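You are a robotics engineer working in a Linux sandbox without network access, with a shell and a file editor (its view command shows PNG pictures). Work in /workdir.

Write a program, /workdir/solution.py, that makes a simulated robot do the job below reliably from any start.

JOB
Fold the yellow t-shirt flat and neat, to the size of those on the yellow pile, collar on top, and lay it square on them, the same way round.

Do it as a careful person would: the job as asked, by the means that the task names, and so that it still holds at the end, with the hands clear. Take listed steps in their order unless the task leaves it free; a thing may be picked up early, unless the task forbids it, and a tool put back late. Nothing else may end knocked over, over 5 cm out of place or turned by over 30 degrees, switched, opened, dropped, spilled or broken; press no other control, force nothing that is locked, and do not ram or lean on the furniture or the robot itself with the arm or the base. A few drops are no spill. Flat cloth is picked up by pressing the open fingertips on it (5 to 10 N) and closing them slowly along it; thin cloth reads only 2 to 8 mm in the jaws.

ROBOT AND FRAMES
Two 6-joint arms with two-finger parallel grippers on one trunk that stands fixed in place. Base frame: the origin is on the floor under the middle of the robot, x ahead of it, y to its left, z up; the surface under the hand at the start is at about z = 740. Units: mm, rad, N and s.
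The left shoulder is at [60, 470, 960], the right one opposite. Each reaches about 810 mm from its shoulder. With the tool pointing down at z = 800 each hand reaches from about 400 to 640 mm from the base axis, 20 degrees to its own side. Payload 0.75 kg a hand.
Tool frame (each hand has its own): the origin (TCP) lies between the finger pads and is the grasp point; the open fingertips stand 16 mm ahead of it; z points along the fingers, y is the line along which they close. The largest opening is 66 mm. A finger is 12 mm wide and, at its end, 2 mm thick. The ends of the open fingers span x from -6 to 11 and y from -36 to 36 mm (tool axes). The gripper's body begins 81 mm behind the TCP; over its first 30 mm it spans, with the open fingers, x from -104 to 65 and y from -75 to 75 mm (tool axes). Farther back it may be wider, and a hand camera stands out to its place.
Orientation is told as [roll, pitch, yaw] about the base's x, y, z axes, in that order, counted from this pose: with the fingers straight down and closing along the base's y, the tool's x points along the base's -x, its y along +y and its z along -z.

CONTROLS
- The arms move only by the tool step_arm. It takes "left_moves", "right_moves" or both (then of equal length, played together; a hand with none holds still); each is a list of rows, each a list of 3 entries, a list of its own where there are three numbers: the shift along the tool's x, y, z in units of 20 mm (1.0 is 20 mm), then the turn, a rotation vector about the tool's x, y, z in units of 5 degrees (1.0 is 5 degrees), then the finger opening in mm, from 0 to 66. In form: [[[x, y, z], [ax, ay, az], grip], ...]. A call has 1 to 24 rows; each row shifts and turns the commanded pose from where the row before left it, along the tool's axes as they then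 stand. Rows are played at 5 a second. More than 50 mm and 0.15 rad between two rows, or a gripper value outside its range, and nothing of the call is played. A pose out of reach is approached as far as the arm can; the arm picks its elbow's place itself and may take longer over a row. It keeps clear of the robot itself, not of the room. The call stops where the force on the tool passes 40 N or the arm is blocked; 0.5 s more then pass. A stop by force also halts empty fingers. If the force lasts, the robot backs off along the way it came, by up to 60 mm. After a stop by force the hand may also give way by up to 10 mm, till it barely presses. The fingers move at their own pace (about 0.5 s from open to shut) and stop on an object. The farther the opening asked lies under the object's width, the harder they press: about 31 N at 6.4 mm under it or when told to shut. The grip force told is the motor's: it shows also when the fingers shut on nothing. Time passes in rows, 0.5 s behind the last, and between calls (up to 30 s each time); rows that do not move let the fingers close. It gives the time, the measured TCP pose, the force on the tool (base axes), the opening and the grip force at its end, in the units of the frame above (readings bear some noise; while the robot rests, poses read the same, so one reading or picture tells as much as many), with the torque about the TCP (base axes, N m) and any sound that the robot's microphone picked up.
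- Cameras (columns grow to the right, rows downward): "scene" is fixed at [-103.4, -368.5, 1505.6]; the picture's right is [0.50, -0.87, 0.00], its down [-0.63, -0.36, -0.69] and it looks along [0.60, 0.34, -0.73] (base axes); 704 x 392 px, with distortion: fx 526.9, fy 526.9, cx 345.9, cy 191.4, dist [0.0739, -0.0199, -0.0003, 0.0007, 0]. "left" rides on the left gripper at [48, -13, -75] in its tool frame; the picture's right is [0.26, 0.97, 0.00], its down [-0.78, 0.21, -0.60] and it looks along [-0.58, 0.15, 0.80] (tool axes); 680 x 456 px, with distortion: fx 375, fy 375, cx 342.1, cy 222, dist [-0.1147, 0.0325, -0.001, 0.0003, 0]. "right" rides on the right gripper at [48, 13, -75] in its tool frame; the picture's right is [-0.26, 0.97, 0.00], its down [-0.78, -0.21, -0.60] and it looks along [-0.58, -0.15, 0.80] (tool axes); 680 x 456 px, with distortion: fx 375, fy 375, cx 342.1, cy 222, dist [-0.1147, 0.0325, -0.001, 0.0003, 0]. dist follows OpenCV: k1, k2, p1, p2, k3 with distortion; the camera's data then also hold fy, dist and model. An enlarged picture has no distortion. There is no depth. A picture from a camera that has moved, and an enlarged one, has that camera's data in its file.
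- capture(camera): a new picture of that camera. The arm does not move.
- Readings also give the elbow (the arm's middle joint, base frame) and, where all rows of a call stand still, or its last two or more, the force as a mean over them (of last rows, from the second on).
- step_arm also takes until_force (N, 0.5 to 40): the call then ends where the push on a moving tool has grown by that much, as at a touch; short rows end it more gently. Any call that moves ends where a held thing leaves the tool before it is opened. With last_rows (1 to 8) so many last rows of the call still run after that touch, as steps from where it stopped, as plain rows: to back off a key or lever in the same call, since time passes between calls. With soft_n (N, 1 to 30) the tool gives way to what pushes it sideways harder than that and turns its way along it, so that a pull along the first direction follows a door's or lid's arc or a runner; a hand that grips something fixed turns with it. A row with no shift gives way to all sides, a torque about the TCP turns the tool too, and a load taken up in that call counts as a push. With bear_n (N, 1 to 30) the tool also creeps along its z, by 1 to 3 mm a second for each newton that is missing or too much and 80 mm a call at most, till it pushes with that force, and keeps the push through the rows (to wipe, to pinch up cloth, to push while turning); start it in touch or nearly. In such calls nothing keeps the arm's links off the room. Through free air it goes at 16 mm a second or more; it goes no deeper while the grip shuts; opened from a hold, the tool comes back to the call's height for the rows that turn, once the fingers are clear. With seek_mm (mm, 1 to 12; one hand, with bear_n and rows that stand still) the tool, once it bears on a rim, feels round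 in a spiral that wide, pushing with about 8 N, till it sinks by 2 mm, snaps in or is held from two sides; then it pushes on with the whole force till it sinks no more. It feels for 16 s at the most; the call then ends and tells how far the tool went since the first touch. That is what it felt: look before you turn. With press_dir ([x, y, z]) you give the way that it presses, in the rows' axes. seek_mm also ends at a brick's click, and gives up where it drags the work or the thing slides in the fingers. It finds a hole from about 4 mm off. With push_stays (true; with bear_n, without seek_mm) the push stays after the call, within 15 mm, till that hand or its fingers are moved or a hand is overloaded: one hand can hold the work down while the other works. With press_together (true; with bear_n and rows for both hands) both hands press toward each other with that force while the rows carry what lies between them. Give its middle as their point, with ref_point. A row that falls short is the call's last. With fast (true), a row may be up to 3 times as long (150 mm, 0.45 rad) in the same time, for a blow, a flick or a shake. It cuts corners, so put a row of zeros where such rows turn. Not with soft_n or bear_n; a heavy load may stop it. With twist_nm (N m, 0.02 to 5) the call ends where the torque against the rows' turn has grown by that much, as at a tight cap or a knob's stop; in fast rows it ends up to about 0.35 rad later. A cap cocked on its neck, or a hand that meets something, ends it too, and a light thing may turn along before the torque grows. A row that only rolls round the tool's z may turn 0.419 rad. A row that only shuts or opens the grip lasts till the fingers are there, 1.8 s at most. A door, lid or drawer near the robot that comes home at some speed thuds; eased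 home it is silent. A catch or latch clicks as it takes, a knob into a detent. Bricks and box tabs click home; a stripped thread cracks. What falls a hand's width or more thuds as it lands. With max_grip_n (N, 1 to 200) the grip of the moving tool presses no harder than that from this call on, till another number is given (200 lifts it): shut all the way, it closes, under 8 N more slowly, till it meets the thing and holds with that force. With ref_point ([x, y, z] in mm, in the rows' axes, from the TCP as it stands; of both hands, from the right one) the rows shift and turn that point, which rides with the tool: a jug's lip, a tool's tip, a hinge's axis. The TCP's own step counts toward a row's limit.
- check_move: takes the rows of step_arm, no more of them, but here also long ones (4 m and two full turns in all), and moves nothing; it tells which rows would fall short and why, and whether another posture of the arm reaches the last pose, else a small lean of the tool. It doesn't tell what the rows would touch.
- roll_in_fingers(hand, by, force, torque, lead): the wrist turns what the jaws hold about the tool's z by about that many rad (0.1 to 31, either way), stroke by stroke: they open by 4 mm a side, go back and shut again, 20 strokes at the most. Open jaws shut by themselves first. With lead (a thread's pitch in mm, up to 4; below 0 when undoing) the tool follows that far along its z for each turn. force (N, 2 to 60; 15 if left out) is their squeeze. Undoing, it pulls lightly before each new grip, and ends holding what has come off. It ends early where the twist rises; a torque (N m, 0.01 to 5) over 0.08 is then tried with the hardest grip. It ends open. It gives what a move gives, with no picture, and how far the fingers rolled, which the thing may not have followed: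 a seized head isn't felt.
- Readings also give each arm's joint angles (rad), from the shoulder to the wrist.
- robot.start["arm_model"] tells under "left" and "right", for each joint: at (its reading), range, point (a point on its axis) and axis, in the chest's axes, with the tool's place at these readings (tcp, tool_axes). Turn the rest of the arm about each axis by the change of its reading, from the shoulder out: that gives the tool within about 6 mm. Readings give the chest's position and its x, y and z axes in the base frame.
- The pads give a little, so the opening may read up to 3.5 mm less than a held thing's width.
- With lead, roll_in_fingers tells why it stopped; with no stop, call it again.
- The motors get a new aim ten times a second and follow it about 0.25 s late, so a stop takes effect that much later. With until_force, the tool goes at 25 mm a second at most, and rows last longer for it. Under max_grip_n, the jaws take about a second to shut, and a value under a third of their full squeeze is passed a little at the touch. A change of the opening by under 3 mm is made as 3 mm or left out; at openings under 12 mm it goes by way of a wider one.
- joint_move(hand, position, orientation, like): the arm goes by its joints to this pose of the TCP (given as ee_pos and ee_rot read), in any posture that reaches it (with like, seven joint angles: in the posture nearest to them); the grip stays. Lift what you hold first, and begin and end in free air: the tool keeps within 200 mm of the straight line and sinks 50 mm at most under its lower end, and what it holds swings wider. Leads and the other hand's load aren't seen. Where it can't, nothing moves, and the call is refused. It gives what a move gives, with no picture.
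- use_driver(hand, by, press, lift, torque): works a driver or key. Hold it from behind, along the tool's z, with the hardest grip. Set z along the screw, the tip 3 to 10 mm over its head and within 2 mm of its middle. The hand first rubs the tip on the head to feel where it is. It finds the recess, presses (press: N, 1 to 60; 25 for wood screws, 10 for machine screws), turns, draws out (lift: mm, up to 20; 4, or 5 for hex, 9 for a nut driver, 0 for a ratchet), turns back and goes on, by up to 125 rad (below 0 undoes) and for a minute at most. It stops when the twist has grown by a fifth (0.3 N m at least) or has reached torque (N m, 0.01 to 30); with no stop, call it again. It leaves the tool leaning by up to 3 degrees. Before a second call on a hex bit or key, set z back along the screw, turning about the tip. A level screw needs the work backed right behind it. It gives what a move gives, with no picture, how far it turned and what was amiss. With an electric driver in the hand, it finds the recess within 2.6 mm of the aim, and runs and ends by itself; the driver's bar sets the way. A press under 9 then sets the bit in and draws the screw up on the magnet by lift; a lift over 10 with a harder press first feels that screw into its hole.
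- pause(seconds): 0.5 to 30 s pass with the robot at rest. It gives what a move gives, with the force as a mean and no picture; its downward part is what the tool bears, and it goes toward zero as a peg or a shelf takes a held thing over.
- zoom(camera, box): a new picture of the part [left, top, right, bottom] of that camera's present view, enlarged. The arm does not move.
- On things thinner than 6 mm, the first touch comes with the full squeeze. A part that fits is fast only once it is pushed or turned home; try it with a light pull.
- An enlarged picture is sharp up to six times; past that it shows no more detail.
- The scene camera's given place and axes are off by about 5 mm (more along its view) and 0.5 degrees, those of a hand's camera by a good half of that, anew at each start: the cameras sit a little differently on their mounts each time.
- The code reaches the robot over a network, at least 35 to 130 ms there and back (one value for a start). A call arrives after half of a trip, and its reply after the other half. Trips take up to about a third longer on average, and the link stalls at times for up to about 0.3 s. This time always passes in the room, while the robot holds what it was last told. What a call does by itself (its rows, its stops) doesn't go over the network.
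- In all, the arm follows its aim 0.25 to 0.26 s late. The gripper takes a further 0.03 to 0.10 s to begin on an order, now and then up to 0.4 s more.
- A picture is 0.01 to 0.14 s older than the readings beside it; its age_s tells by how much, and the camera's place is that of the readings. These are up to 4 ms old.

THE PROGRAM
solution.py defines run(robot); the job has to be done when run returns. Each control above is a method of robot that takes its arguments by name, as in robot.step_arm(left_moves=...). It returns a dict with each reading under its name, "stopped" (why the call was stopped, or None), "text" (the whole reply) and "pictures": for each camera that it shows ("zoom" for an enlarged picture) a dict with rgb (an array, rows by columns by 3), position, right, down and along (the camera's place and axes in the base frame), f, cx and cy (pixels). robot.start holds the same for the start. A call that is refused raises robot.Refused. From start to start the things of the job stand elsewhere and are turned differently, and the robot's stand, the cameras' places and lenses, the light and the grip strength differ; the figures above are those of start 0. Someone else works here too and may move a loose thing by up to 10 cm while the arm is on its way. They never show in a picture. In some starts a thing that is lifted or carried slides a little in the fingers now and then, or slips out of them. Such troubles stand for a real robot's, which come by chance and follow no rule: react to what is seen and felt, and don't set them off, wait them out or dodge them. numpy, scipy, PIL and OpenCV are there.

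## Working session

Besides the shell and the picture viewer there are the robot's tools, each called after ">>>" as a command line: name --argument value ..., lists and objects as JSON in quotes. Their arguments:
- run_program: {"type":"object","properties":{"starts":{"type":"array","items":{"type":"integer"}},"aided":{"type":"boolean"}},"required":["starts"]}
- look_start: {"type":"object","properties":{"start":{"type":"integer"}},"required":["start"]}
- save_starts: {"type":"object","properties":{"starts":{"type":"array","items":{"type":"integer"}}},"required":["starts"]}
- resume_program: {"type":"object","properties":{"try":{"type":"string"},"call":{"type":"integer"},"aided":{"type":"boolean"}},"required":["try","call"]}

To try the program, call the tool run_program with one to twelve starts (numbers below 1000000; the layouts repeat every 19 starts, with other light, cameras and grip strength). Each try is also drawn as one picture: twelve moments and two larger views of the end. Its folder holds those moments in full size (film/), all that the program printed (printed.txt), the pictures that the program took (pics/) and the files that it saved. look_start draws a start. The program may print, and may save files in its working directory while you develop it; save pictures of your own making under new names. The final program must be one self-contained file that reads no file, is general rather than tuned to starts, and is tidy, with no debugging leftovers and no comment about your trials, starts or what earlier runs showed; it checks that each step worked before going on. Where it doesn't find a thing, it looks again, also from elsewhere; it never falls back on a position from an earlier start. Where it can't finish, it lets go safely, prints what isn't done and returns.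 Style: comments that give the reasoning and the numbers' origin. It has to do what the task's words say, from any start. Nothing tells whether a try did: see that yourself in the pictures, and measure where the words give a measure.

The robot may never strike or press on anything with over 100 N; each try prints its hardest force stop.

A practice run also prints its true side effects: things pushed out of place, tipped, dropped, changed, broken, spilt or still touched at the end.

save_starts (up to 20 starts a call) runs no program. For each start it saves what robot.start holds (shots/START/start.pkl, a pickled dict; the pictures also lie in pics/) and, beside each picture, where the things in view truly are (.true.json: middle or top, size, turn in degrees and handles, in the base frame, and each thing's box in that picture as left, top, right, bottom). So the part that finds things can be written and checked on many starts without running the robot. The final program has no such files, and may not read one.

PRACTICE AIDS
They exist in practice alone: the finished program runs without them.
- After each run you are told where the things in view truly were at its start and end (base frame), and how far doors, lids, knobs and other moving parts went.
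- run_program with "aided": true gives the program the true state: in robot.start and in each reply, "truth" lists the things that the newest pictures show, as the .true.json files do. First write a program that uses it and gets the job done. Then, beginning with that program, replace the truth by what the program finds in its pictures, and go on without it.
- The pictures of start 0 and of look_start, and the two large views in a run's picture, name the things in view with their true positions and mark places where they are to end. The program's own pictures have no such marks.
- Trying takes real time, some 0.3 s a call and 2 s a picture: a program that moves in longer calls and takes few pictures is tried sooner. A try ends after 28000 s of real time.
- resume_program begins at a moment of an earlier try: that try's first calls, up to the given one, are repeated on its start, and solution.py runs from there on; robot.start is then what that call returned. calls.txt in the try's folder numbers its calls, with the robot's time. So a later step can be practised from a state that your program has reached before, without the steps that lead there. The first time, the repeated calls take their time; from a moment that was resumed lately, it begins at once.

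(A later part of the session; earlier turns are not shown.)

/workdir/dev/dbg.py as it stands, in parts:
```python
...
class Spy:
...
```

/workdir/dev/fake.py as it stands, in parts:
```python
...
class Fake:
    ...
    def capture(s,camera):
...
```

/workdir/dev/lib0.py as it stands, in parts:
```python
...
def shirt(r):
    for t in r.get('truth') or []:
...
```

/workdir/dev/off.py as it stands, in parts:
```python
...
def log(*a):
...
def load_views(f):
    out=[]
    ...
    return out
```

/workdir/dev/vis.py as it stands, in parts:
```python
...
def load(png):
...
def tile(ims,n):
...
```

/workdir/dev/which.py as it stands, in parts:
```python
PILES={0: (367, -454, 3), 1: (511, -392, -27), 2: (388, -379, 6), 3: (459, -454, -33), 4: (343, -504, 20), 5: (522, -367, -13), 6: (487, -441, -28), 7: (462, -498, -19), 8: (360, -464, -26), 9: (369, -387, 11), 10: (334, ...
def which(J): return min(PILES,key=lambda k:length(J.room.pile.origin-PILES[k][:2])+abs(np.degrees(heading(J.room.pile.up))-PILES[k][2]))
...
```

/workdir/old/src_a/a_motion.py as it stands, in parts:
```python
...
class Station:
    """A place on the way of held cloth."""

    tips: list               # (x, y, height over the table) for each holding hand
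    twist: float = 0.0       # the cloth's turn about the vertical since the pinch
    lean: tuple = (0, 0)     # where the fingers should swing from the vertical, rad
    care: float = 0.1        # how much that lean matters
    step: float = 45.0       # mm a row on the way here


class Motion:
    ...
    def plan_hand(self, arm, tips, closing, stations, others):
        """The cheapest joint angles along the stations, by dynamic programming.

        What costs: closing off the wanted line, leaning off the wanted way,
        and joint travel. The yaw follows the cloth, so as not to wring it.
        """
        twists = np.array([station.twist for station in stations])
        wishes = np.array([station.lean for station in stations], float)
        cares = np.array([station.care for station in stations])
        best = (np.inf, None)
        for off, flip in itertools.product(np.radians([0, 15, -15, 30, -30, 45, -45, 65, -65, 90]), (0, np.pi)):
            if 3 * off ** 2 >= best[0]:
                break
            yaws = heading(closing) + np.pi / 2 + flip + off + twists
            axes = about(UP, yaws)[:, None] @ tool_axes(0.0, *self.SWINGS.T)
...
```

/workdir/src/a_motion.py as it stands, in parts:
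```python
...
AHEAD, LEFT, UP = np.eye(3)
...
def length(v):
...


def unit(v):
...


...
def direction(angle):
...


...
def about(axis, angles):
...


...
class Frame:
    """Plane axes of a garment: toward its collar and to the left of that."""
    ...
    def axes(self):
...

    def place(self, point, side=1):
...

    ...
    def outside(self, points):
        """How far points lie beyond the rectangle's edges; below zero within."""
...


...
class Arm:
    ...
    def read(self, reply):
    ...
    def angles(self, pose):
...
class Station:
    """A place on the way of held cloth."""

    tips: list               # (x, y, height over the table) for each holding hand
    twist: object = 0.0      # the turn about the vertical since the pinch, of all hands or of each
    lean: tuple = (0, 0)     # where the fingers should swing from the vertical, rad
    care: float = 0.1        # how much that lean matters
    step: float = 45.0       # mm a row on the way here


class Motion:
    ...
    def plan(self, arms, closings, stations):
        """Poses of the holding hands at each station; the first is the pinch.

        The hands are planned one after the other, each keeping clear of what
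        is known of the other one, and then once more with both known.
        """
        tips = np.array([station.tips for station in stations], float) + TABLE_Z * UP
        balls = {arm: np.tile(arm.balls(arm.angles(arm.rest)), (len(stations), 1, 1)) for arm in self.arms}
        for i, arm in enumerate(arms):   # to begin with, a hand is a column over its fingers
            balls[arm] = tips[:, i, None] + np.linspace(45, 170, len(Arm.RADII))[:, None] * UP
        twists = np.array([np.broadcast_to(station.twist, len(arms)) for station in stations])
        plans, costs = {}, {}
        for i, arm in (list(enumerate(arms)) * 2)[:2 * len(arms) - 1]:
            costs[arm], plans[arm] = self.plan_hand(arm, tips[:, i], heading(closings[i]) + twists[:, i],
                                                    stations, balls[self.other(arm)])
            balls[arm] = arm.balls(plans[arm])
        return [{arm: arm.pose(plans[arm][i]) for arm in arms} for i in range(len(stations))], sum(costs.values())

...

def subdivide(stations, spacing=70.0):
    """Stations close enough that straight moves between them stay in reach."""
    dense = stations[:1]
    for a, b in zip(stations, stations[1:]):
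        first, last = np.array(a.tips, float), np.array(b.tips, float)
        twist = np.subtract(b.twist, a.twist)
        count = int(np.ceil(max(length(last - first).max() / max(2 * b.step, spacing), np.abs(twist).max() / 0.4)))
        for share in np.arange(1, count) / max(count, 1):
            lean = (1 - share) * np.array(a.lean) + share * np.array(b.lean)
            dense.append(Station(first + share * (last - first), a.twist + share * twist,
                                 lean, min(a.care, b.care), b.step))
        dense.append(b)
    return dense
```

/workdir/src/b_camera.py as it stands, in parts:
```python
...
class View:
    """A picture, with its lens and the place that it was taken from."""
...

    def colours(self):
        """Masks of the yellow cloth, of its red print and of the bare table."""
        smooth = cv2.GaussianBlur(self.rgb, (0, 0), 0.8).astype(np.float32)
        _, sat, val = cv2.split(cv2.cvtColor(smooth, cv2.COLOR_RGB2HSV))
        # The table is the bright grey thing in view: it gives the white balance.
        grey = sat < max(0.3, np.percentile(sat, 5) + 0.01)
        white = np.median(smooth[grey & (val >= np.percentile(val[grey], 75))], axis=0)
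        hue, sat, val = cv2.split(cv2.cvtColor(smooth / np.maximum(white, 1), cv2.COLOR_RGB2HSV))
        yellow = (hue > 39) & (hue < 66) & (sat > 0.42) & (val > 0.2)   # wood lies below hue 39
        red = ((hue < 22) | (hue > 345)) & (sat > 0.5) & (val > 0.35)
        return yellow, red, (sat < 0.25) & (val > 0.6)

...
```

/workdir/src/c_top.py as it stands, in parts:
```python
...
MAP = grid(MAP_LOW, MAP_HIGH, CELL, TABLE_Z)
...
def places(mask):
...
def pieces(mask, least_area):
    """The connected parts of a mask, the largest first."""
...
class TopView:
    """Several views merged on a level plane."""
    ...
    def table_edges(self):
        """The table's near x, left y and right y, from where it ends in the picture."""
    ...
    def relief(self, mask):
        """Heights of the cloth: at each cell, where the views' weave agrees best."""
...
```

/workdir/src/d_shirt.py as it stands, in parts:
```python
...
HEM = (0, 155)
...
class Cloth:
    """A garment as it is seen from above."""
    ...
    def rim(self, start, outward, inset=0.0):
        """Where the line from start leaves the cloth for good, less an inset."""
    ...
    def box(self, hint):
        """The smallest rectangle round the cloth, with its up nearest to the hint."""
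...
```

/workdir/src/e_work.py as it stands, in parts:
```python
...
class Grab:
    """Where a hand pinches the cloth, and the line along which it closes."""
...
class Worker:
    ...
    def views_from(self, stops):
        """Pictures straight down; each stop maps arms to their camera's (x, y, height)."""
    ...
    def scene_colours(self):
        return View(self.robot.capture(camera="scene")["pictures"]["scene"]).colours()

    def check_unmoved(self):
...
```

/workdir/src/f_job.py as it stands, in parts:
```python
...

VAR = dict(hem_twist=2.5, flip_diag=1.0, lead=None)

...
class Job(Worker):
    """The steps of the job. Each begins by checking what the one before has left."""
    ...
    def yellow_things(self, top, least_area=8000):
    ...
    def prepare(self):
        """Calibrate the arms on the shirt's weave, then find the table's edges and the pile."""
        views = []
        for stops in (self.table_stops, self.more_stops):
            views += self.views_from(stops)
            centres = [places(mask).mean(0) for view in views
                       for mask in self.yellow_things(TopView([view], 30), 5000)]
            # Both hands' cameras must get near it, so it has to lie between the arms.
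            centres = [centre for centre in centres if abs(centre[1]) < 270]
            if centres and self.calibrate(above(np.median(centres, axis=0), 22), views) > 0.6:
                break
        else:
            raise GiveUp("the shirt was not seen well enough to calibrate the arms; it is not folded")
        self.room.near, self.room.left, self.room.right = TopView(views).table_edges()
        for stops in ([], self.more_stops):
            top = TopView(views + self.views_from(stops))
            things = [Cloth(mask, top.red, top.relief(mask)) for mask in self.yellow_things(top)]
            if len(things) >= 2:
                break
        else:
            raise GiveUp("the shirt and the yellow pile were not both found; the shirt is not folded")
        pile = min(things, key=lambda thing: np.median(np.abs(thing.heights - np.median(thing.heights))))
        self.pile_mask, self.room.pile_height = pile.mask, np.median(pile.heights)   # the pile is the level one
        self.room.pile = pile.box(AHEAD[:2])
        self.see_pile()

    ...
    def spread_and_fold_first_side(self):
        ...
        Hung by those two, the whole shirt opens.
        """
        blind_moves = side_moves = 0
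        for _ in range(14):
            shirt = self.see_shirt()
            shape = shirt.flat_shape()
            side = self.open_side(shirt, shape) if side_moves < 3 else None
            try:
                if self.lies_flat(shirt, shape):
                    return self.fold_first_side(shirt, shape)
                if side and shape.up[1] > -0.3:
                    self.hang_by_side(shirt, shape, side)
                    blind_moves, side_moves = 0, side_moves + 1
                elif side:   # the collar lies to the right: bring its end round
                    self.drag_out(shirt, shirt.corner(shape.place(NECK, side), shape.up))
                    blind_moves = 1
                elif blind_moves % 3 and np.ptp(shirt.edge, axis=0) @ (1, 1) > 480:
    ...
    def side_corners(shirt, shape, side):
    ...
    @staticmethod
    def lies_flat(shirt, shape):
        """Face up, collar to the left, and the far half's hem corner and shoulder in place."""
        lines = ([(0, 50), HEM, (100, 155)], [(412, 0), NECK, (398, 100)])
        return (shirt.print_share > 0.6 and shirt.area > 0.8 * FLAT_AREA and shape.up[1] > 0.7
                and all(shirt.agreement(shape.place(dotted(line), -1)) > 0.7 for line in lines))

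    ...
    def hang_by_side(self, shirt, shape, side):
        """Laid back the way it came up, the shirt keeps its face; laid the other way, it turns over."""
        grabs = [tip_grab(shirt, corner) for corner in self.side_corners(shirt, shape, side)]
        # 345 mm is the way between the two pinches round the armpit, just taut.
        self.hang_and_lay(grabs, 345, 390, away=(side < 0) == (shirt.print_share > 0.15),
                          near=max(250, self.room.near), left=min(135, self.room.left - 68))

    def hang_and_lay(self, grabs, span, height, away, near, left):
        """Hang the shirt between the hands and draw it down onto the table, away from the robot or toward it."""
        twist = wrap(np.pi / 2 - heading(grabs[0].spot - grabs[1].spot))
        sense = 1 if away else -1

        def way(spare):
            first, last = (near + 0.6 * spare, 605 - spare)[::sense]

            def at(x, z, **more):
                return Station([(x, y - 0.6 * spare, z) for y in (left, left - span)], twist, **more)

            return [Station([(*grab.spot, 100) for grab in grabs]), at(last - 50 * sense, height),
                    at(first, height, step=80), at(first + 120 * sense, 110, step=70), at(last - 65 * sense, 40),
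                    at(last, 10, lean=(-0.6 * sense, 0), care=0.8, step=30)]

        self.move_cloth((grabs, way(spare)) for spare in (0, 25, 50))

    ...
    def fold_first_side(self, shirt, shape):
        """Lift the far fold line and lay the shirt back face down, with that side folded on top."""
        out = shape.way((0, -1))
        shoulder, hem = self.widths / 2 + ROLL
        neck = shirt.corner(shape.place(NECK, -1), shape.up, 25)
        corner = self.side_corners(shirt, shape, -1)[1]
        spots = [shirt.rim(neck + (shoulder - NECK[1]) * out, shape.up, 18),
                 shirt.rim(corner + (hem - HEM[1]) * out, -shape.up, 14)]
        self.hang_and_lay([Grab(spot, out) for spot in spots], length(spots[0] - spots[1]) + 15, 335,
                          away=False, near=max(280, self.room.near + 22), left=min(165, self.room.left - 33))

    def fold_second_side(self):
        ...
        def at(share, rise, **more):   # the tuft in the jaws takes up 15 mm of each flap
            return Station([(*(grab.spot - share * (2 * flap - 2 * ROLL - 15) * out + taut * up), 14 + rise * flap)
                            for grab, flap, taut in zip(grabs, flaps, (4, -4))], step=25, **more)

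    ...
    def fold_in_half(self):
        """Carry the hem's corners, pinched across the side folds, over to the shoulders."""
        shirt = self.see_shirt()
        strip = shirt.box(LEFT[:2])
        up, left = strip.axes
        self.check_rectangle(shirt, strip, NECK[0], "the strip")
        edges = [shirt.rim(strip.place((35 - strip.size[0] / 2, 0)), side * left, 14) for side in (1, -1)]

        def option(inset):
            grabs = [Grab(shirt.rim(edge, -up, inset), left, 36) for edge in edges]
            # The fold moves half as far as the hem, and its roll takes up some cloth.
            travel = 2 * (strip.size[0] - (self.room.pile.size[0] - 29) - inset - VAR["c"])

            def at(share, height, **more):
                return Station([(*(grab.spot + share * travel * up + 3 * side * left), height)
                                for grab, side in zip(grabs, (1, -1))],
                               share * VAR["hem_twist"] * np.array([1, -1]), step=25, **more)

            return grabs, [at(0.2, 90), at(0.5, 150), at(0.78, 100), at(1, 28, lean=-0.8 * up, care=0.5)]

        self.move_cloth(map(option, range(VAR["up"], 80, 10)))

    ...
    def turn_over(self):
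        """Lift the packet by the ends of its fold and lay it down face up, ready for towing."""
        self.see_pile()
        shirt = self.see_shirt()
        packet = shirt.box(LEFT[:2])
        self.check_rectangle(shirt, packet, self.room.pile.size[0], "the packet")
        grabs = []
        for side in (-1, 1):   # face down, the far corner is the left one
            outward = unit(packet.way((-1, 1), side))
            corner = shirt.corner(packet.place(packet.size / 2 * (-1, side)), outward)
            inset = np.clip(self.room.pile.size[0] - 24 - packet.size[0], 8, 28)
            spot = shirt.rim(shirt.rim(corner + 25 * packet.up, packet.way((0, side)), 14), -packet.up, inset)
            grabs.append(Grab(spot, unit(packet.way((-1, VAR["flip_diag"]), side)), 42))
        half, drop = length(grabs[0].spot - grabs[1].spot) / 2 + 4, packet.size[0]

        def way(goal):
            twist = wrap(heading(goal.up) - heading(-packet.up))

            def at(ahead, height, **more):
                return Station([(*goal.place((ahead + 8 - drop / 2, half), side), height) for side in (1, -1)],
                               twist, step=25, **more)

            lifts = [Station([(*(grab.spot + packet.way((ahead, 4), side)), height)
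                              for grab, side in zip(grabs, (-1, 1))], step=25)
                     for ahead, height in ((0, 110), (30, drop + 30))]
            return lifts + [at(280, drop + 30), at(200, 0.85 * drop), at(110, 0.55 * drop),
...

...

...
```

View /workdir/pics/a.jpg

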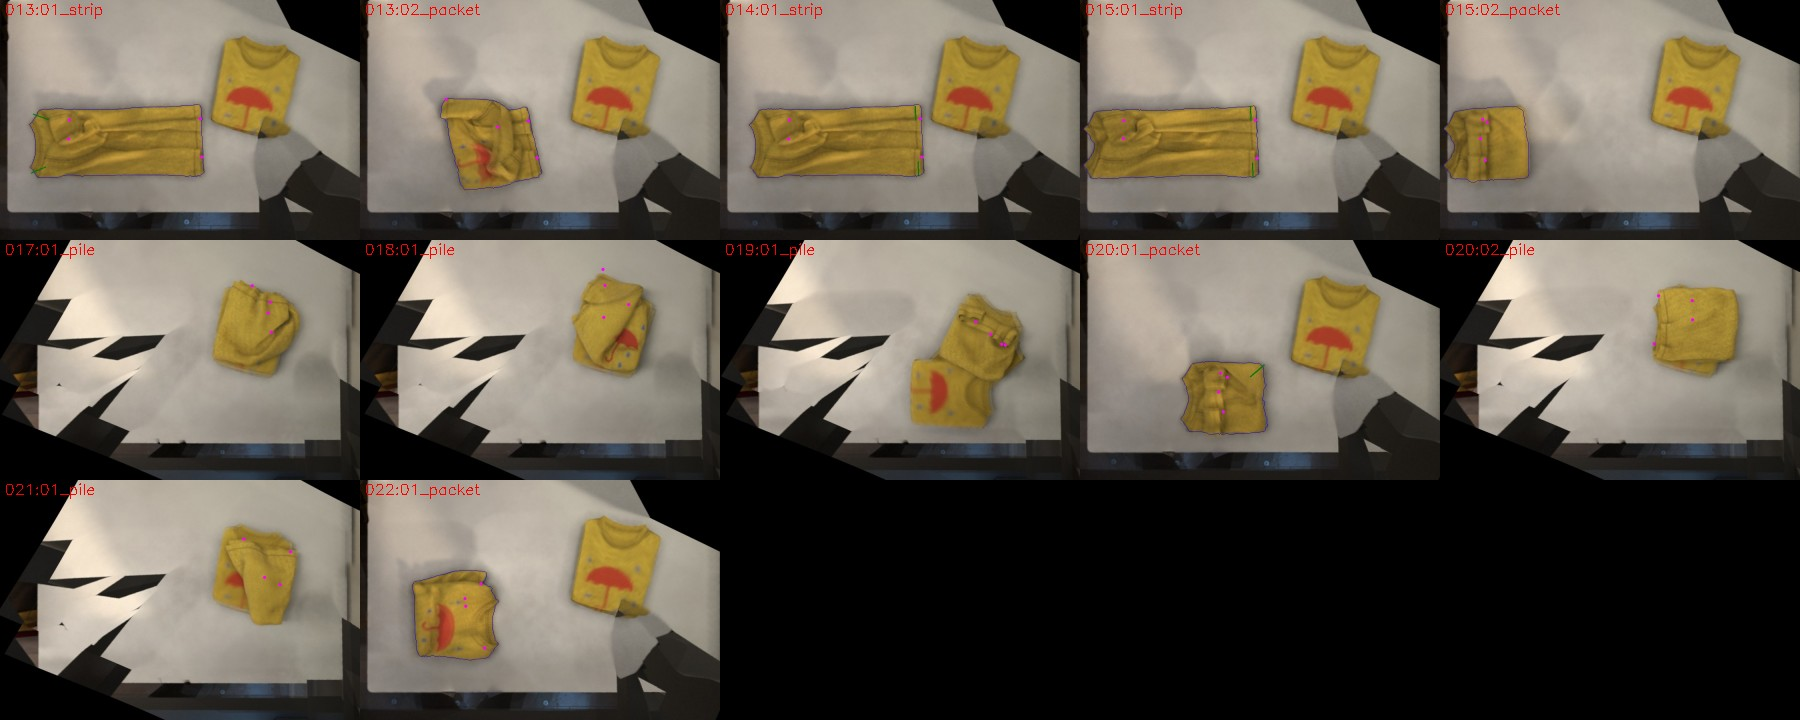

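```bash
cd /workdir && cat dev/off.py; python3 - <<'E'
import re
for s in (1,2,3,5,13,14):
    out=[];ws=[]
    for l in open(f'runs/023_start{s}/log.txt'):
        if l.startswith('LOOK'):
            if ws: out.append(f'{ws[0]}>{ws[-1]}')
            ws=[]; out.append(l.split()[2][:3])
        m=re.findall(r' w (-?[\d.]+)',l)
        if m and min(map(float,m))<20: ws.append('/'.join(x for x in m if float(x)<20))
    print(s,' '.join(out))
E
sed -n '/LOOK 7/,/LOOK 8/p' runs/023_start14/log.txt | grep -v TRUTH | cut -c1-240 | head -22
```

```text
import sys,pickle,glob,os; sys.path.insert(0,'/workdir/dev')
exec(''.join(open(f).read() for f in sorted(glob.glob('/workdir/src/*.py'))+['/workdir/dev/dbg.py']))
from vis import tile
def log(*a):
    with np.printoptions(precision=1,suppress=True): print(*a)
def load_views(f):
    out=[]
    for d in pickle.load(open(f,'rb')):
        v=View.__new__(View); v.__dict__.update(d); v.rgb=cv2.imdecode(d['rgb'],1); out.append(v)
    return out
1 spr 3.7>3.4 spr 2.8/2.5>2.5/2.5 spr 4.7/2.5>2.8/0.0 spr 4.3/4.0>4.0/3.7 spr 3.4/4.0>3.4/4.0 spr 4.0/4.7>1.9/2.2 sec 3.1/5.0>2.8/2.8 in_
2 spr 5.4>4.3 spr 3.2/2.9>2.9/2.5 spr 4.7/4.7>2.9/4.3 spr 5.0/4.3>3.2/3.6 sec 2.5/5.0>2.5/4.3 in_
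3 spr 4.1>3.7 spr 5.5/2.2>4.8/2.2 spr 5.2/5.2>3.0/4.4 spr 5.5/6.7>1.9/3.3 sec 5.5/5.5>4.8/2.2 in_
5 spr 5.4>4.8 spr 3.8/1.9>3.5/1.9 spr 5.1/3.8>2.6/2.2 spr 4.8/4.5>1.9/1.6 sec 2.6/2.2>2.6/2.2 in_ 4.2/3.5>3.8/2.9 tur 7.0/6.4>4.2/2.6 tow
13 spr 4.3>4.0 spr 3.2/5.8>2.9/3.2 spr 5.4/5.0>2.9/4.7 spr 5.0/4.0>3.2/3.6 spr 2.5/4.3>2.5/4.0 spr 4.3/2.9>2.2/2.5 sec 4.0/4.0>3.6/4.0 in_
14 spr 4.7>4.3 spr 4.7/5.5>3.9/2.3 spr 4.3/4.3>3.9/3.9 spr 4.3/5.1>3.9/4.3 sec 3.1/3.1>3.1/3.1 in_ 4.7/4.7>4.3/4.3 tur 6.6/2.0>4.3/2.0 tow
LOOK 7 turn_o area 0.24 print 0.00 H [ 3.5 19.9 27.  30.2 41.9] call 166
  RECT the packet [369. 104.] 90.0 [200. 186.] bulges [2. 6. 0.] fill 0.9
  unreachable the left hand cannot follow the cloth's way [[400.0, -190.0, 26.0], [499.0, -308.0, 26.0]]
  plan cost 4.32 cpu 3.1 [('l', 'off', 15.0, 'z0', array([-0.1, -0.2]), 'z1', array([ 0.5, -0.3])), ('r', 'off', 0.0, 'z0', array([ 0.2, -0.2]), 'z1', array([0.4, 0.1]))] to [[402, -119, 26], [479, -253, 26]]
MOVE [('l', array([436.,  12.]), -45.0), ('r', array([290.,  14.]), -135.0)]
  #167 rows 24 t 231.3 real 789 | l at [ 463  255 1075] err [ 27 243 254] F [-7  3 -4] w 42.1 | r at [289  11 817] err [-1 -3 -3] F [-4 -9  0] w 42.1
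  #168 rows 7 t 233.3 real 790 | l at [433  16 819] err [-3  4 -1] F [-10  10   0] w 42.1 | r at [289  11 817] err [-1 -2 -3] F [-2 -8  2] w 42.1
  #169 rows 2 t 234.6 real 794 | l at [437  11 771] err [ 1 -1  6] F [ 2 -2  2] w 42.1 | r at [292  16 768] err [2 2 3] F [-1  2  3] w 42.1
  #171 rows 3 t 236.0 real 803 | l at [437  10 747] err [ 2 -3 13] F [-8  9 11] w 42.1 | r at [292  15 746] err [ 4  3 10] F [-3 -6 11] w 41.7
  #172 rows 8 t 238.8 real 825 | l at [435   7 746] err [ 0 -7 10] F [-6  5 11] w 6.6 | r at [298  14 746] err [9 2 7] F [ 0 -6  5] w 2.0
  #173 rows 2 t 240.3 real 834 | l at [430  10 750] err [-6 -1 -5] F [ 2 -4  0] w 4.7 | r at [297  11 749] err [ 7 -3 -5] F [ 0 -5  0] w 2.0
  #174 rows 8 t 242.6 real 852 | l at [436  27 918] err [ -4  -5 -12] F [ 10 -11   2] w 4.7 | r at [296  29 915] err [  9  -5 -15] F [ 6 12  0] w 2.0
  #176 rows 8 t 245.0 real 869 | l at [499  37 969] err [ 1  1 -1] F [-10   8  -3] w 4.7 | r at [409   0 967] err [-1  0 -2] F [ -4 -10  -1] w 2.0
  #178 rows 8 t 247.4 real 882 | l at [572  25 968] err [-5 -2 -2] F [-11   7  -2] w 4.3 | r at [577 -60 967] err [ 1  1 -3] F [4 4 1] w 2.0
  #180 rows 8 t 249.8 real 894 | l at [624   7 956] err [-3 -4  1] F [-2  2  0] w 4.3 | r at [ 699 -111  948] err [-5 12 -7] F [ 8  8 -2] w 2.0
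  #182 rows 8 t 252.2 real 908 | l at [508 -60 864] err [-2 -3  4] F [ 4 -5  2] w 4.3 | r at [ 582 -181  846] err [ -5   9 -14] F [10  8 -2] w 2.0
  #184 rows 8 t 254.6 real 923 | l at [ 403 -120  771] err [ 1 -1  5] F [-3 10  2] w 4.3 | r at [ 476 -246  761] err [-3  7 -5] F [ 5  6 -4] w 2.0
  #186 rows 7 t 256.8 real 935 | l at [ 386 -105  854] err [  1   3 -21] F [ 1 -3 -3] w 30.0 | r at [ 463 -257  869] err [-3 -2 -9] F [ 1  1 -4] w 30.0
  #187 rows 19 t 261.2 real 938 | l at [ 479  122 1116] err [  1  -2 -15] F [ 1  0 -4] w 65.9 | r at [ 491 -169 1145] err [-2  1  2] F [-5 -6 -3] w 65.9
  #190 rows 4 t 263.1 real 941 | l at [ 412  157 1149] err [ 2 -5 -7] F [ 7 -9  5] w 65.9 | r at [ 410 -221 1151] err [ 0  2 -6] F [5 8 4] w 65.9
LOOK 8 tow_on area 0.36 print 0.87 H [ 8.6 15.  21.3 26.5 32.7] call 193
```

```bash
cd /workdir && ls runs/023_start15/pics | grep scene | grep png | tr '\n' ' '; cat > /tmp/t1.py <<'E'
import sys; sys.path.insert(0,'/workdir/dev')
exec(open('/workdir/dev/off.py').read())
from vis import tile
import glob
ims=[]
for s in (0,4):
    d=pickle.load(open(f'/workdir/runs/023_start{s}/pileviews.pkl','rb'))
    ims+=[cv2.resize(cv2.imdecode(v['rgb'],1)[...,::-1],(400,268)) for v in d]
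fs=sorted(glob.glob('/workdir/runs/023_start15/pics/*scene.png'))[-3:-1]
ms=[]
for f in fs:
    v=View.__new__(View); v.rgb=cv2.imread(f)[...,::-1].copy(); ms.append(v.colours())
    ims+=[cv2.resize(v.rgb[...,::-1],(400,268)),cv2.resize(np.uint8(np.dstack(ms[-1])*255),(400,268))]
cv2.imwrite('/workdir/pics/a.jpg',tile(ims,4))
E
python3 /tmp/t1.py
```

```text
000_scene.png 055_scene.png 062_scene.png 065_scene.png 080_scene.png 084_scene.png 099_scene.png 103_scene.png 118_scene.png 121_scene.png 136_scene.png 139_scene.png 147_scene.png 150_scene.png 158_scene.png 161_scene.png 169_scene.png 
```

View /workdir/pics/a.jpg

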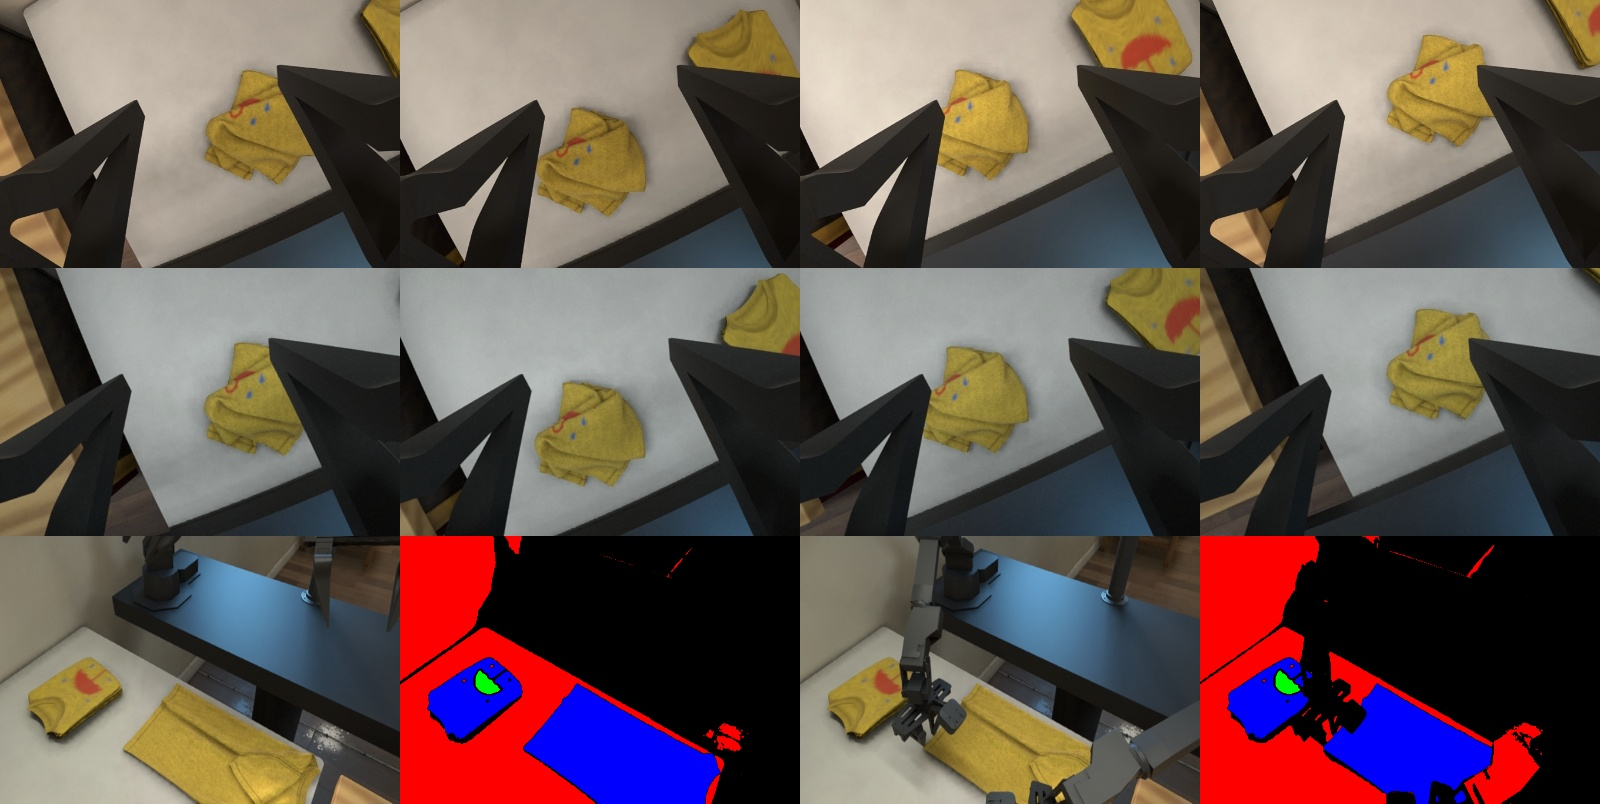

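```bash
cd /workdir && python3 - <<'E'
import re,glob
for r in sorted(glob.glob('runs/01[3-9]*')+glob.glob('runs/02[0-2]*')):
    ws=[]
    for l in open(r+'/log.txt'):
        m=re.findall(r' w (-?[\d.]+)',l)
        if m and min(map(float,m))<20: ws.append('/'.join(x for x in m if float(x)<20))
    print(r,ws)
E
cat dev/g1.py | head -50; grep -v TRUTH runs/013_start5/log.txt | grep "plan\|>" | cut -c1-220; grep " w [0-9]\." runs/023_start5/log.txt | tail -9 | cut -c1-150
```

```text
runs/013_start5 ['1.9/6.4', '1.9/3.2', '1.9/3.2', '1.9/3.2', '1.9/3.2', '1.6/3.2', '1.6/3.2', '1.6/3.2', '1.6/3.2']
runs/014_start5 []
runs/015_start5 ['5.8', '1.9', '1.9', '5.8/6.4', '3.5/6.1', '3.2/6.1', '3.2/6.1', '3.2/6.1', '3.2/6.1']
runs/016_start5 []
runs/017_start5 ['4.2', '4.2', '4.2', '4.2', '3.8', '3.8', '3.8', '3.8']
runs/018_start5 ['5.4', '4.2', '4.2', '4.2', '4.2', '4.2', '4.2', '3.8']
runs/019_start5 ['6.7', '6.4', '6.4', '6.4', '6.4', '6.1', '6.1', '6.1', '6.1', '6.1', '6.1', '6.1']
runs/020_start5 ['4.5', '4.2', '4.2', '7.0', '7.0', '6.7', '6.7', '6.7', '6.7', '6.7', '6.7', '6.7', '6.7']
runs/021_start5 ['7.4', '7.0', '6.7', '6.7', '6.7', '6.7', '6.7', '6.4', '6.4', '6.4', '6.4']
runs/022_start5 ['6.1/7.4', '5.8/7.0', '5.8/7.0', '5.8/7.0', '5.4/7.0', '5.4/7.0', '5.4/7.0', '5.4/7.0', '5.4/7.0', '5.4/7.0']

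def strip_axes(S,hint):
    r=cv2.minAreaRect(np.float32(S.points)); a=np.radians(r[2])
    up=max((direction(a+k*np.pi/2) for k in range(4)),key=lambda d:d@hint)
    S.up=up; S.axes=np.array([up,across(up)]); S.origin=S.rim(np.array(r[0]),-up)
def half(W):
    top,m=look(W,'strip'); S=Shirt(top,m); strip_axes(S,np.array([0,1])); up=S.up; out=-S.axes[1]
    ends=[S.rim(S.origin+360*up,out*s) for s in(1,-1)]
    grabs=[Grab(S.rim(e-s*20*out,up,17),unit(up+0.4*s*out),40) for e,s in zip(ends,(1,-1))]
    mid=(grabs[0].spot+grabs[1].spot)/2; Ln=(mid-S.origin)@up; log('length',Ln)
    st=lambda s,h,**k:Station([(*(g.spot-s*up+k_*3*out),h) for g,k_ in zip(grabs,(1,-1))],step=25,**k)
    s0=70
    way=[st(s0/2,120),st(s0,Ln-s0-95),st(s0+10,Ln-200),st(s0+60,Ln-215),st(s0+135,105),st(s0+190,28,lean=0.8*up,care=1)]
    FILM[0]=4
    W.move_cloth(W.arms,grabs,way); FILM[0]=0
def run(robot):
    robot=Spy(robot); W=Worker(robot); robot.motion=W.motion; restore(W)
    try:
        half(W); look(W,'packet')
    except Exception as e: log(traceback.format_exc()); print(repr(e)[:100])
  plan cost 4.10 cpu 1.6 [('l', 'off', 0.0, 'z0', array([ 0., -0.]), 'z1', array([ 0.1, -0.6])), ('r', 'off', 15.0, 'z0', array([0.5, 0.4]), 'z1', array([0.4, 0.1]))]
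  #147 rows 20 t 200.3 real 773 | l at [298 132 776] err [ 3 -3  8] F [ 1 -1  3] w 3.8 | r at [450 140 773] err [3 3 5] F [1 2 2] w 2.9
  #171 rows 8 t 234.7 real 849 | l at [443  19 747] err [ 4 -5 12] F [-2  4 10] w 7.0 | r at [301  19 746] err [ 7  8 10] F [3 8 8] w 6.4
  #172 rows 2 t 235.7 real 859 | l at [439  21 750] err [-1  1 -5] F [-4  5  0] w 6.4 | r at [299  12 749] err [ 3 -2 -6] F [ 0 -2  0] w 5.8
  #173 rows 8 t 238.0 real 875 | l at [439  38 912] err [ -5  -2 -16] F [-1 -1 -4] w 6.1 | r at [296  35 919] err [  4   1 -10] F [ 6 13 -1] w 2.9
  #175 rows 8 t 240.8 real 891 | l at [489  31 954] err [ -1   0 -14] F [ 12 -12   2] w 4.8 | r at [390 -32 959] err [ 1  0 -9] F [ 4  6 -1] w 2.9
  #177 rows 8 t 243.1 real 903 | l at [545   2 967] err [-7 -3 -1] F [-11   8  -4] w 4.5 | r at [ 517 -131  963] err [ 0  4 -5] F [6 6 2] w 2.6
  #179 rows 8 t 245.4 real 915 | l at [432  21 867] err [ -5  -3 -11] F [  7 -12  -2] w 4.5 | r at [ 409 -125  874] err [-1  1 -5] F [ 7  8 -1] w 2.6
  #181 rows 8 t 247.7 real 927 | l at [312  46 784] err [-1  0 -4] F [ 3 -9 -3] w 4.2 | r at [ 292 -100  795] err [6 4 7] F [1 3 2] w 2.6
  #183 rows 2 t 248.8 real 933 | l at [288  47 773] err [ 4 -4  6] F [ 1 -1  3] w 4.2 | r at [262 -93 772] err [5 6 6] F [1 2 3] w 2.6
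```

```bash
cd /workdir && python3 - <<'E'
import re
def sub(f,a,b,c=1):
    s=open(f).read(); assert a in s,(f,a); open(f,'w').write(s.replace(a,b,c))
A='src/a_motion.py'; F='src/f_job.py'; W='src/e_work.py'; B='src/b_camera.py'
sub(A,"    twist: object = 0.0      # the turn about the vertical since the pinch, of all hands or of each","    twist: float = 0.0       # the cloth's turn about the vertical since the pinch")
sub(A,"np.array([np.broadcast_to(station.twist, len(arms)) for station in stations])","np.array([station.twist for station in stations])")
sub(A,"twists[:, i],","twists,")
s=open(A).read(); i=s.index('def subdivide')
open(A,'w').write(s[:i]+'''def subdivide(stations, spacing=70.0):
    """Stations close enough that straight moves between them stay in reach and keep the cloth taut."""
    dense = stations[:1]
    for a, b in zip(stations, stations[1:]):
        first, last = np.array(a.tips, float), np.array(b.tips, float)
        twist = b.twist - a.twist
        count = int(np.ceil(max(length(last - first).max() / max(2 * b.step, spacing), abs(twist) / 0.4)))
        for share in np.arange(1, count) / max(count, 1):
            tips = sum(weight * (ends.mean(0) + (ends - ends.mean(0)) @ about(UP, part * twist).T)
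                       for ends, weight, part in ((first, 1 - share, share), (last, share, share - 1)))
            lean = (1 - share) * np.array(a.lean) + share * np.array(b.lean)
            dense.append(Station(tips, a.twist + share * twist, lean, min(a.care, b.care), b.step))
        dense.append(b)
    return dense
''')
sub(B,'''    def colours(self):''','''    def shows_past(self, balls, radius):
        """A mask of the pixels whose rays miss all the balls."""
        rows, columns = np.indices(self.rgb.shape[:2])
        rays = unit(np.dstack([columns, rows, np.ones(rows.shape)]) @ np.linalg.inv(self.lens).T @ self.axes.T)
        offsets = balls - self.position
        return np.all(rays @ offsets.T < np.sqrt(np.maximum(length(offsets) ** 2 - radius ** 2, 0)), axis=-1)

    def colours(self):''')
sub(W,'''        return View(self.robot.capture(camera="scene")["pictures"]["scene"]).colours()
''','''        """The fixed camera's colour masks, without the arms: in bright light they look like the table."""
        view = View(self.robot.capture(camera="scene")["pictures"]["scene"])
        balls = [arm.balls(arm.angles(arm.actual)) for arm in self.arms]
        balls += [np.linspace(arm.shoulder, lower[-1], 5) for arm, lower in zip(self.arms, balls)]
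        return view.colours() & view.shows_past(np.concatenate(balls), 70)
''')
sub(F,'''        for stops in ([], self.more_stops):
            top = TopView(views + self.views_from(stops))
            things = [Cloth(mask, top.red, top.relief(mask)) for mask in self.yellow_things(top)]
            if len(things) >= 2:
                break
''','''        for x in (440, 330, 550):
            views += self.views_from([{self.right: (x, y, 500)} for y in (-330, -450)])
            top = TopView(views)
            things = [Cloth(mask, top.red, top.relief(mask)) for mask in self.yellow_things(top)]
            if len(things) >= 2:
                break
''')
sub(F,'''        self.room.near, self.room.left, self.room.right = TopView(views).table_edges()
''','')
sub(F,'''            top = TopView(views)
            things =''','''            top = TopView(views)
            self.room.near, self.room.left, self.room.right = top.table_edges()
            things =''')
sub(F,'''        pile = min(things, key=lambda thing: np.median(np.abs(thing.heights - np.median(thing.heights))))
        self.pile_mask, self.room.pile_height = pile.mask, np.median(pile.heights)   # the pile is the level one
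''','''        # The pile is the one that fills its rectangle and shows the whole print.
        pile = max(things, key=lambda thing: thing.area / np.prod(thing.box(AHEAD[:2]).size) + 0.2 * thing.print_share)
        self.pile_mask, self.room.pile_height = pile.mask, np.median(pile.heights)
''')
sub(F,'''        self.hang_and_lay(grabs, 345, 390, away=(side < 0) == (shirt.print_share > 0.15),
                          near=max(250, self.room.near), left=min(135, self.room.left - 68))''','''        self.hang_and_lay(grabs, 345, np.array(VAR["side_h"]), away=(side < 0) == (shirt.print_share > 0.15),
                          near=max(250, self.room.near), left=min(135, self.room.left - 68), glide=VAR["glide"])''')
sub(F,"def hang_and_lay(self, grabs, span, height, away, near, left):","def hang_and_lay(self, grabs, span, height, away, near, left, glide=0):")
sub(F,'''            def at(x, z, **more):
                return Station([(x, y - 0.6 * spare, z) for y in (left, left - span)], twist, **more)
''','''            def at(x, heights, **more):
                return Station([(x, y - 0.6 * spare, z) for y, z in zip((left, left - span), heights * np.ones(2))],
                               twist, **more)
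''')
sub(F,'''at(first, height, step=80), at(first + 120 * sense, 110, step=70),''','''at(first, height, step=80), *[at(first + glide * sense, height - glide)] * (glide > 0),
                    at(first + (120 + 0.3 * glide) * sense, 110, step=70),''')
sub(F,'''                               share * VAR["hem_twist"] * np.array([1, -1]), step=25, **more)''','''                               step=25, **more)''')
sub(F,'inset - VAR["c"])','inset - 50)')
sub(F,'range(VAR["up"], 80, 10)','range(25, 80, 10)')
sub(F,'''            inset = np.clip(self.room.pile.size[0] - 24 - packet.size[0], 8, 28)
            spot = shirt.rim(shirt.rim(corner + 25 * packet.up, packet.way((0, side)), 14), -packet.up, inset)
            grabs.append(Grab(spot, unit(packet.way((-1, VAR["flip_diag"]), side)), 42))''','''            spot = shirt.rim(shirt.rim(corner + 25 * packet.up, packet.way((0, side)), VAR["d"]), -packet.up, VAR["inset"])
            grabs.append(Grab(spot, packet.up, VAR["opening"]))''')
sub(F,'VAR = dict(hem_twist=2.5, flip_diag=1.0, lead=None)','VAR = dict(d=30, inset=10, opening=46, glide=95, side_h=(395, 335))')
sub(F,'''        corner = self.side_corners(shirt, shape, -1)[1]
        spots''','''        corner = self.side_corners(shirt, shape, -1)[1]
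        if length(corner - shape.place(HEM, -1)) > 22:   # it is tucked under
            corner = shape.place(HEM, -1)
        spots''')
sub(F,'''if self.lies_flat(shirt, shape):''','''if self.lies_flat(shirt, shape, 0.7 if side_moves < 2 else 0.4):''')
sub(F,'def lies_flat(shirt, shape):','def lies_flat(shirt, shape, agreement):')
sub(F,'-1)) > 0.7 for line in lines))','-1)) > agreement for line in lines))')
E
cat > dev/sub.py <<'E'
A='src/a_motion.py'; B='src/b_camera.py'; C='src/c_top.py'; D='src/d_shirt.py'; W='src/e_work.py'; F='src/f_job.py'
def sub(f,a,b,c=1):
    s=open(f).read(); assert a in s,(f,a); open(f,'w').write(s.replace(a,b,c))
def block(f,a,z,b):
    s=open(f).read(); i=s.index(a); j=s.index(z,i) if z else len(s); open(f,'w').write(s[:i]+b+s[j:])
E
cat dev/fake.py /tmp/fk.py; cat dev/state.py
```

```text
"""kinematic stand-in: plays rows exactly, shows one fixed top picture on the table plane"""
import numpy as np, cv2, pickle, json, sys, os
sys.path.insert(0,'/workdir/dev')
from scipy.spatial.transform import Rotation as Rot
import vis, lib0
class Fake:
    class Refused(Exception): pass
    def __init__(s,st=12,image=None):
        s.start=pickle.load(open(f'/workdir/shots/{st}/start.pkl','rb')); s.start['truth']=json.load(open(f'/workdir/shots/{st}/pics/000_scene.true.json'))['things']
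        s.s=dict(s.start); s.pose={h:(np.array(s.s[h+'_ee_pos']),lib0.rpy(s.s[h+'_ee_rot'])) for h in lib0.HANDS}
        s.imgs=image or []; s.shut=False; s.img=s.imgs.pop(0) if image else vis.ortho(s.start['pictures']['scene'],750,(120,820),(-700,320),1,False)
        s.cam={}
        for h in lib0.HANDS:
            p=s.start['pictures'][h]; t,R=s.pose[h]; s.cam[h]=(R.T@(p['position']-t),R.T@np.column_stack([p['right'],p['down'],p['along']]))
    def step_arm(s,fast=False,**k):
        f=3 if fast else 1
        for h in lib0.HANDS:
            rows=k.get(h+'_moves',[]); assert len(rows)<=24
            for sh,tw,g in rows:
                p,R=s.pose[h]; assert np.linalg.norm(sh)*20<=50*f and np.radians(np.linalg.norm(tw)*5)<=.15*f and 0<=g<=66
                s.pose[h]=(p+R@sh*20,R@Rot.from_rotvec(np.radians(tw)*5).as_matrix()); s.s[h+'_gripper_width']=max(g,3)
                q=lib0.joints(h,*s.pose[h])
                if q is not None and (q[1]>1.22 or q[4]>2.19 or abs(q[5])>3.05): print('LIMIT',h,q)
            s.s[h+'_ee_pos']=s.pose[h][0].tolist(); s.s[h+'_ee_rot']=Rot.from_matrix(s.pose[h][1]@lib0.DOWN).as_euler('xyz').tolist()
        shut=min(s.s[h+'_gripper_width'] for h in lib0.HANDS)<=3
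        if s.shut and not shut and s.imgs: s.img=s.imgs.pop(0)
        s.shut=shut
        s.s['t']=round(s.s['t']+.2*len(rows)+.6,1); s.s['text']=''
        return dict(s.s)
    def pause(s,seconds): return dict(s.s)
    def capture(s,camera):
        p=dict(s.start['pictures'][camera])
        if camera!='scene':
            t,R=s.pose[camera]; c=t+R@s.cam[camera][0]; A=R@s.cam[camera][1]; p.update(position=c,right=A[:,0],down=A[:,1],along=A[:,2])
            if not hasattr(s,'n'):
                uv=np.stack(np.meshgrid(np.arange(680.),np.arange(456.)),-1).reshape(-1,1,2)
                n=cv2.undistortPoints(uv,np.array([[p['f'],0,p['cx']],[0,p['f'],p['cy']],[0,0,1]]),p['dist']).reshape(456,680,2); s.n=np.dstack([n,np.ones((456,680))])
            d=s.n@A.T; P=c+d*((745-c[2])/np.minimum(d[...,2:],-1e-3))
            p['rgb']=cv2.remap(s.img,np.float32(319-P[...,1]),np.float32(819-P[...,0]),1)[...,::-1]
        return dict(stopped=None,text='',pictures={camera:p},truth=s.start['truth'])
if __name__=='__main__':
    os.makedirs('/tmp/fk',exist_ok=True); os.chdir('/tmp/fk'); os.system('rm -f /tmp/fk/*')
    sys.path.insert(0,'/workdir'); import solution
    solution.run(Fake(int(sys.argv[1]) if len(sys.argv)>1 else 12, [cv2.imread(os.path.join('/workdir',f)) for f in sys.argv[2:]]))
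def require(c,m):
    if not c: log('REQ',m)
def restore(J):
    J.room.near,J.room.left,J.room.right=210,188,-636; J.room.pile=Frame(np.array([522.,-367]),direction(-.23),np.array([229.,189])); J.room.pile_height=5; J.pile_mask=J.room.pile.outside(MAP[...,:2])<10
import sys,pickle,numpy as np
d=pickle.load(open(f'/workdir/runs/{sys.argv[1]}/state.pkl','rb')); L=lambda x:np.round(np.array(x,float),5).tolist()
open('/workdir/dev/st.py','w').write(f'''
def restore(J):
    for a,(o,m) in zip(J.arms,{L(d['off'])}): a.offset=np.array(o); a.mount=np.array(m)
    J.room.near,J.room.left,J.room.right={L(d['room'])}
    J.room.pile=Frame(*np.array({L(d['pile'])})); J.room.pile_height={L(d['h'])}
    J.pile_mask=cv2.fillPoly(np.zeros(MAP.shape[:2],np.uint8),[np.int32(to_cells({L(d['hull'])}))],1)>0
''')
```

```bash
cd /workdir && grep -n "NEAR\|near" dev/runway.py | head -5; cat > dev/plans.py <<'E'
exec(open('/workdir/dev/off.py').read()); exec(open('/workdir/dev/which.py').read())
from fake import Fake
exec([l for l in open('/workdir/dev/runway.py') if l.startswith('ROOM')][0]) if any(l.startswith('ROOM') for l in open('/workdir/dev/runway.py')) else None
def job(n,room=(210,188,-636)):
    J=Job(Spy(Fake(12))); J.room.near,J.room.left,J.room.right=room
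    x,y,a=PILES[n]; J.room.pile=Frame(np.array([x,y],float),direction(np.radians(a)),np.array([219.,184])); J.room.pile_height=35
    J.pile_mask=J.room.pile.outside(MAP[...,:2])<10; J.see_pile=lambda:None; J.move_cloth=J.plan
    return J
def cloth_of(f):
    top=TopView(load_views(f)); m=max(pieces(top.cloth&(MAP[...,1]<250),8000),key=lambda m:places(m)[:,1].mean())
    return Cloth(m,top.red,np.zeros(m.shape))
E
cat > /tmp/t2.py <<'E'
exec(open('/workdir/dev/plans.py').read())
C=cloth_of('/workdir/runs/023_start14/views07.pkl')
for n,d in ((1,30),(4,30),(5,45),(14,45),(12,40)):
    J=job(n); J.see_shirt=lambda:C; VAR['d']=d; print('==',n,d)
    try: J.turn_over()
    except Unreachable as e: print(e)
E
time python3 /tmp/t2.py | cut -c1-220
```

```text
6:    J.room.near,J.room.left,J.room.right=(256 if n==15 else 180),188,min(-636,y-150)
== 1 30
  RECT the packet [367.2 103.2] 89.0 [199.5 183.9] bulges [2.7 2.7 1.1] fill 0.92
  plan cost 5.79 cpu 3.5 [('l', 'off', np.float64(-15.0), 'z0', array([0., 0.]), 'z1', array([0.1, 0.1])), ('r', 'off', np.float64(45.0), 'z0', array([0.4, 0.3]), 'z1', array([0.2, 0.3]))] to [[335, 100, 26], [293, -17, 
MOVE [('l', array([421.7,  13.9]), np.float64(89.0)), ('r', array([305.6,  15.9]), np.float64(89.0))]
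== 4 30
  RECT the packet [367.2 103.2] 89.0 [199.5 183.9] bulges [2.7 2.7 1.1] fill 0.92
  plan cost 4.96 cpu 3.6 [('l', 'off', np.float64(-15.0), 'z0', array([0., 0.]), 'z1', array([ 0.1, -0.5])), ('r', 'off', np.float64(0.0), 'z0', array([ 0.5, -0. ]), 'z1', array([0.2, 0.3]))] to [[390, -132, 26], [452, -
MOVE [('l', array([421.7,  13.9]), np.float64(89.0)), ('r', array([305.6,  15.9]), np.float64(89.0))]
== 5 45
  RECT the packet [367.2 103.2] 89.0 [199.5 183.9] bulges [2.7 2.7 1.1] fill 0.92
  plan cost 6.36 cpu 3.9 [('l', 'off', np.float64(45.0), 'z0', array([-0.2, -0.2]), 'z1', array([-0.1, -0.5])), ('r', 'off', np.float64(0.0), 'z0', array([ 0.5, -0. ]), 'z1', array([0.1, 0.3]))] to [[278, 22, 26], [261, 
MOVE [('l', array([406.7,  13.9]), np.float64(89.0)), ('r', array([320.6,  19.9]), np.float64(89.0))]
== 14 45
  RECT the packet [367.2 103.2] 89.0 [199.5 183.9] bulges [2.7 2.7 1.1] fill 0.92
  unreachable the left hand cannot follow the cloth's way [[419.0, -213.0, 26.0], [480.0, -285.0, 26.0]]
  plan cost 8.43 cpu 4.4 [('l', 'off', np.float64(45.0), 'z0', array([-0.4, -0.3]), 'z1', array([ 0.5, -0.6])), ('r', 'off', np.float64(0.0), 'z0', array([ 0.6, -0. ]), 'z1', array([0.2, 0.3]))] to [[417, -170, 26], [464
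MOVE [('l', array([406.7,  13.9]), np.float64(89.0)), ('r', array([320.6,  19.9]), np.float64(89.0))]
== 12 40
  RECT the packet [367.2 103.2] 89.0 [199.5 183.9] bulges [2.7 2.7 1.1] fill 0.92
  plan cost 5.67 cpu 3.5 [('l', 'off', np.float64(-30.0), 'z0', array([-0.,  0.]), 'z1', array([ 0.3, -0.2])), ('r', 'off', np.float64(15.0), 'z0', array([0.6, 0.2]), 'z1', array([-0. ,  0.5]))] to [[334, -116, 26], [387
MOVE [('l', array([411.7,  13.9]), np.float64(89.0)), ('r', array([315.6,  17.9]), np.float64(89.0))]
real	0m23.209s
user	0m22.769s
sys	0m0.618s
```

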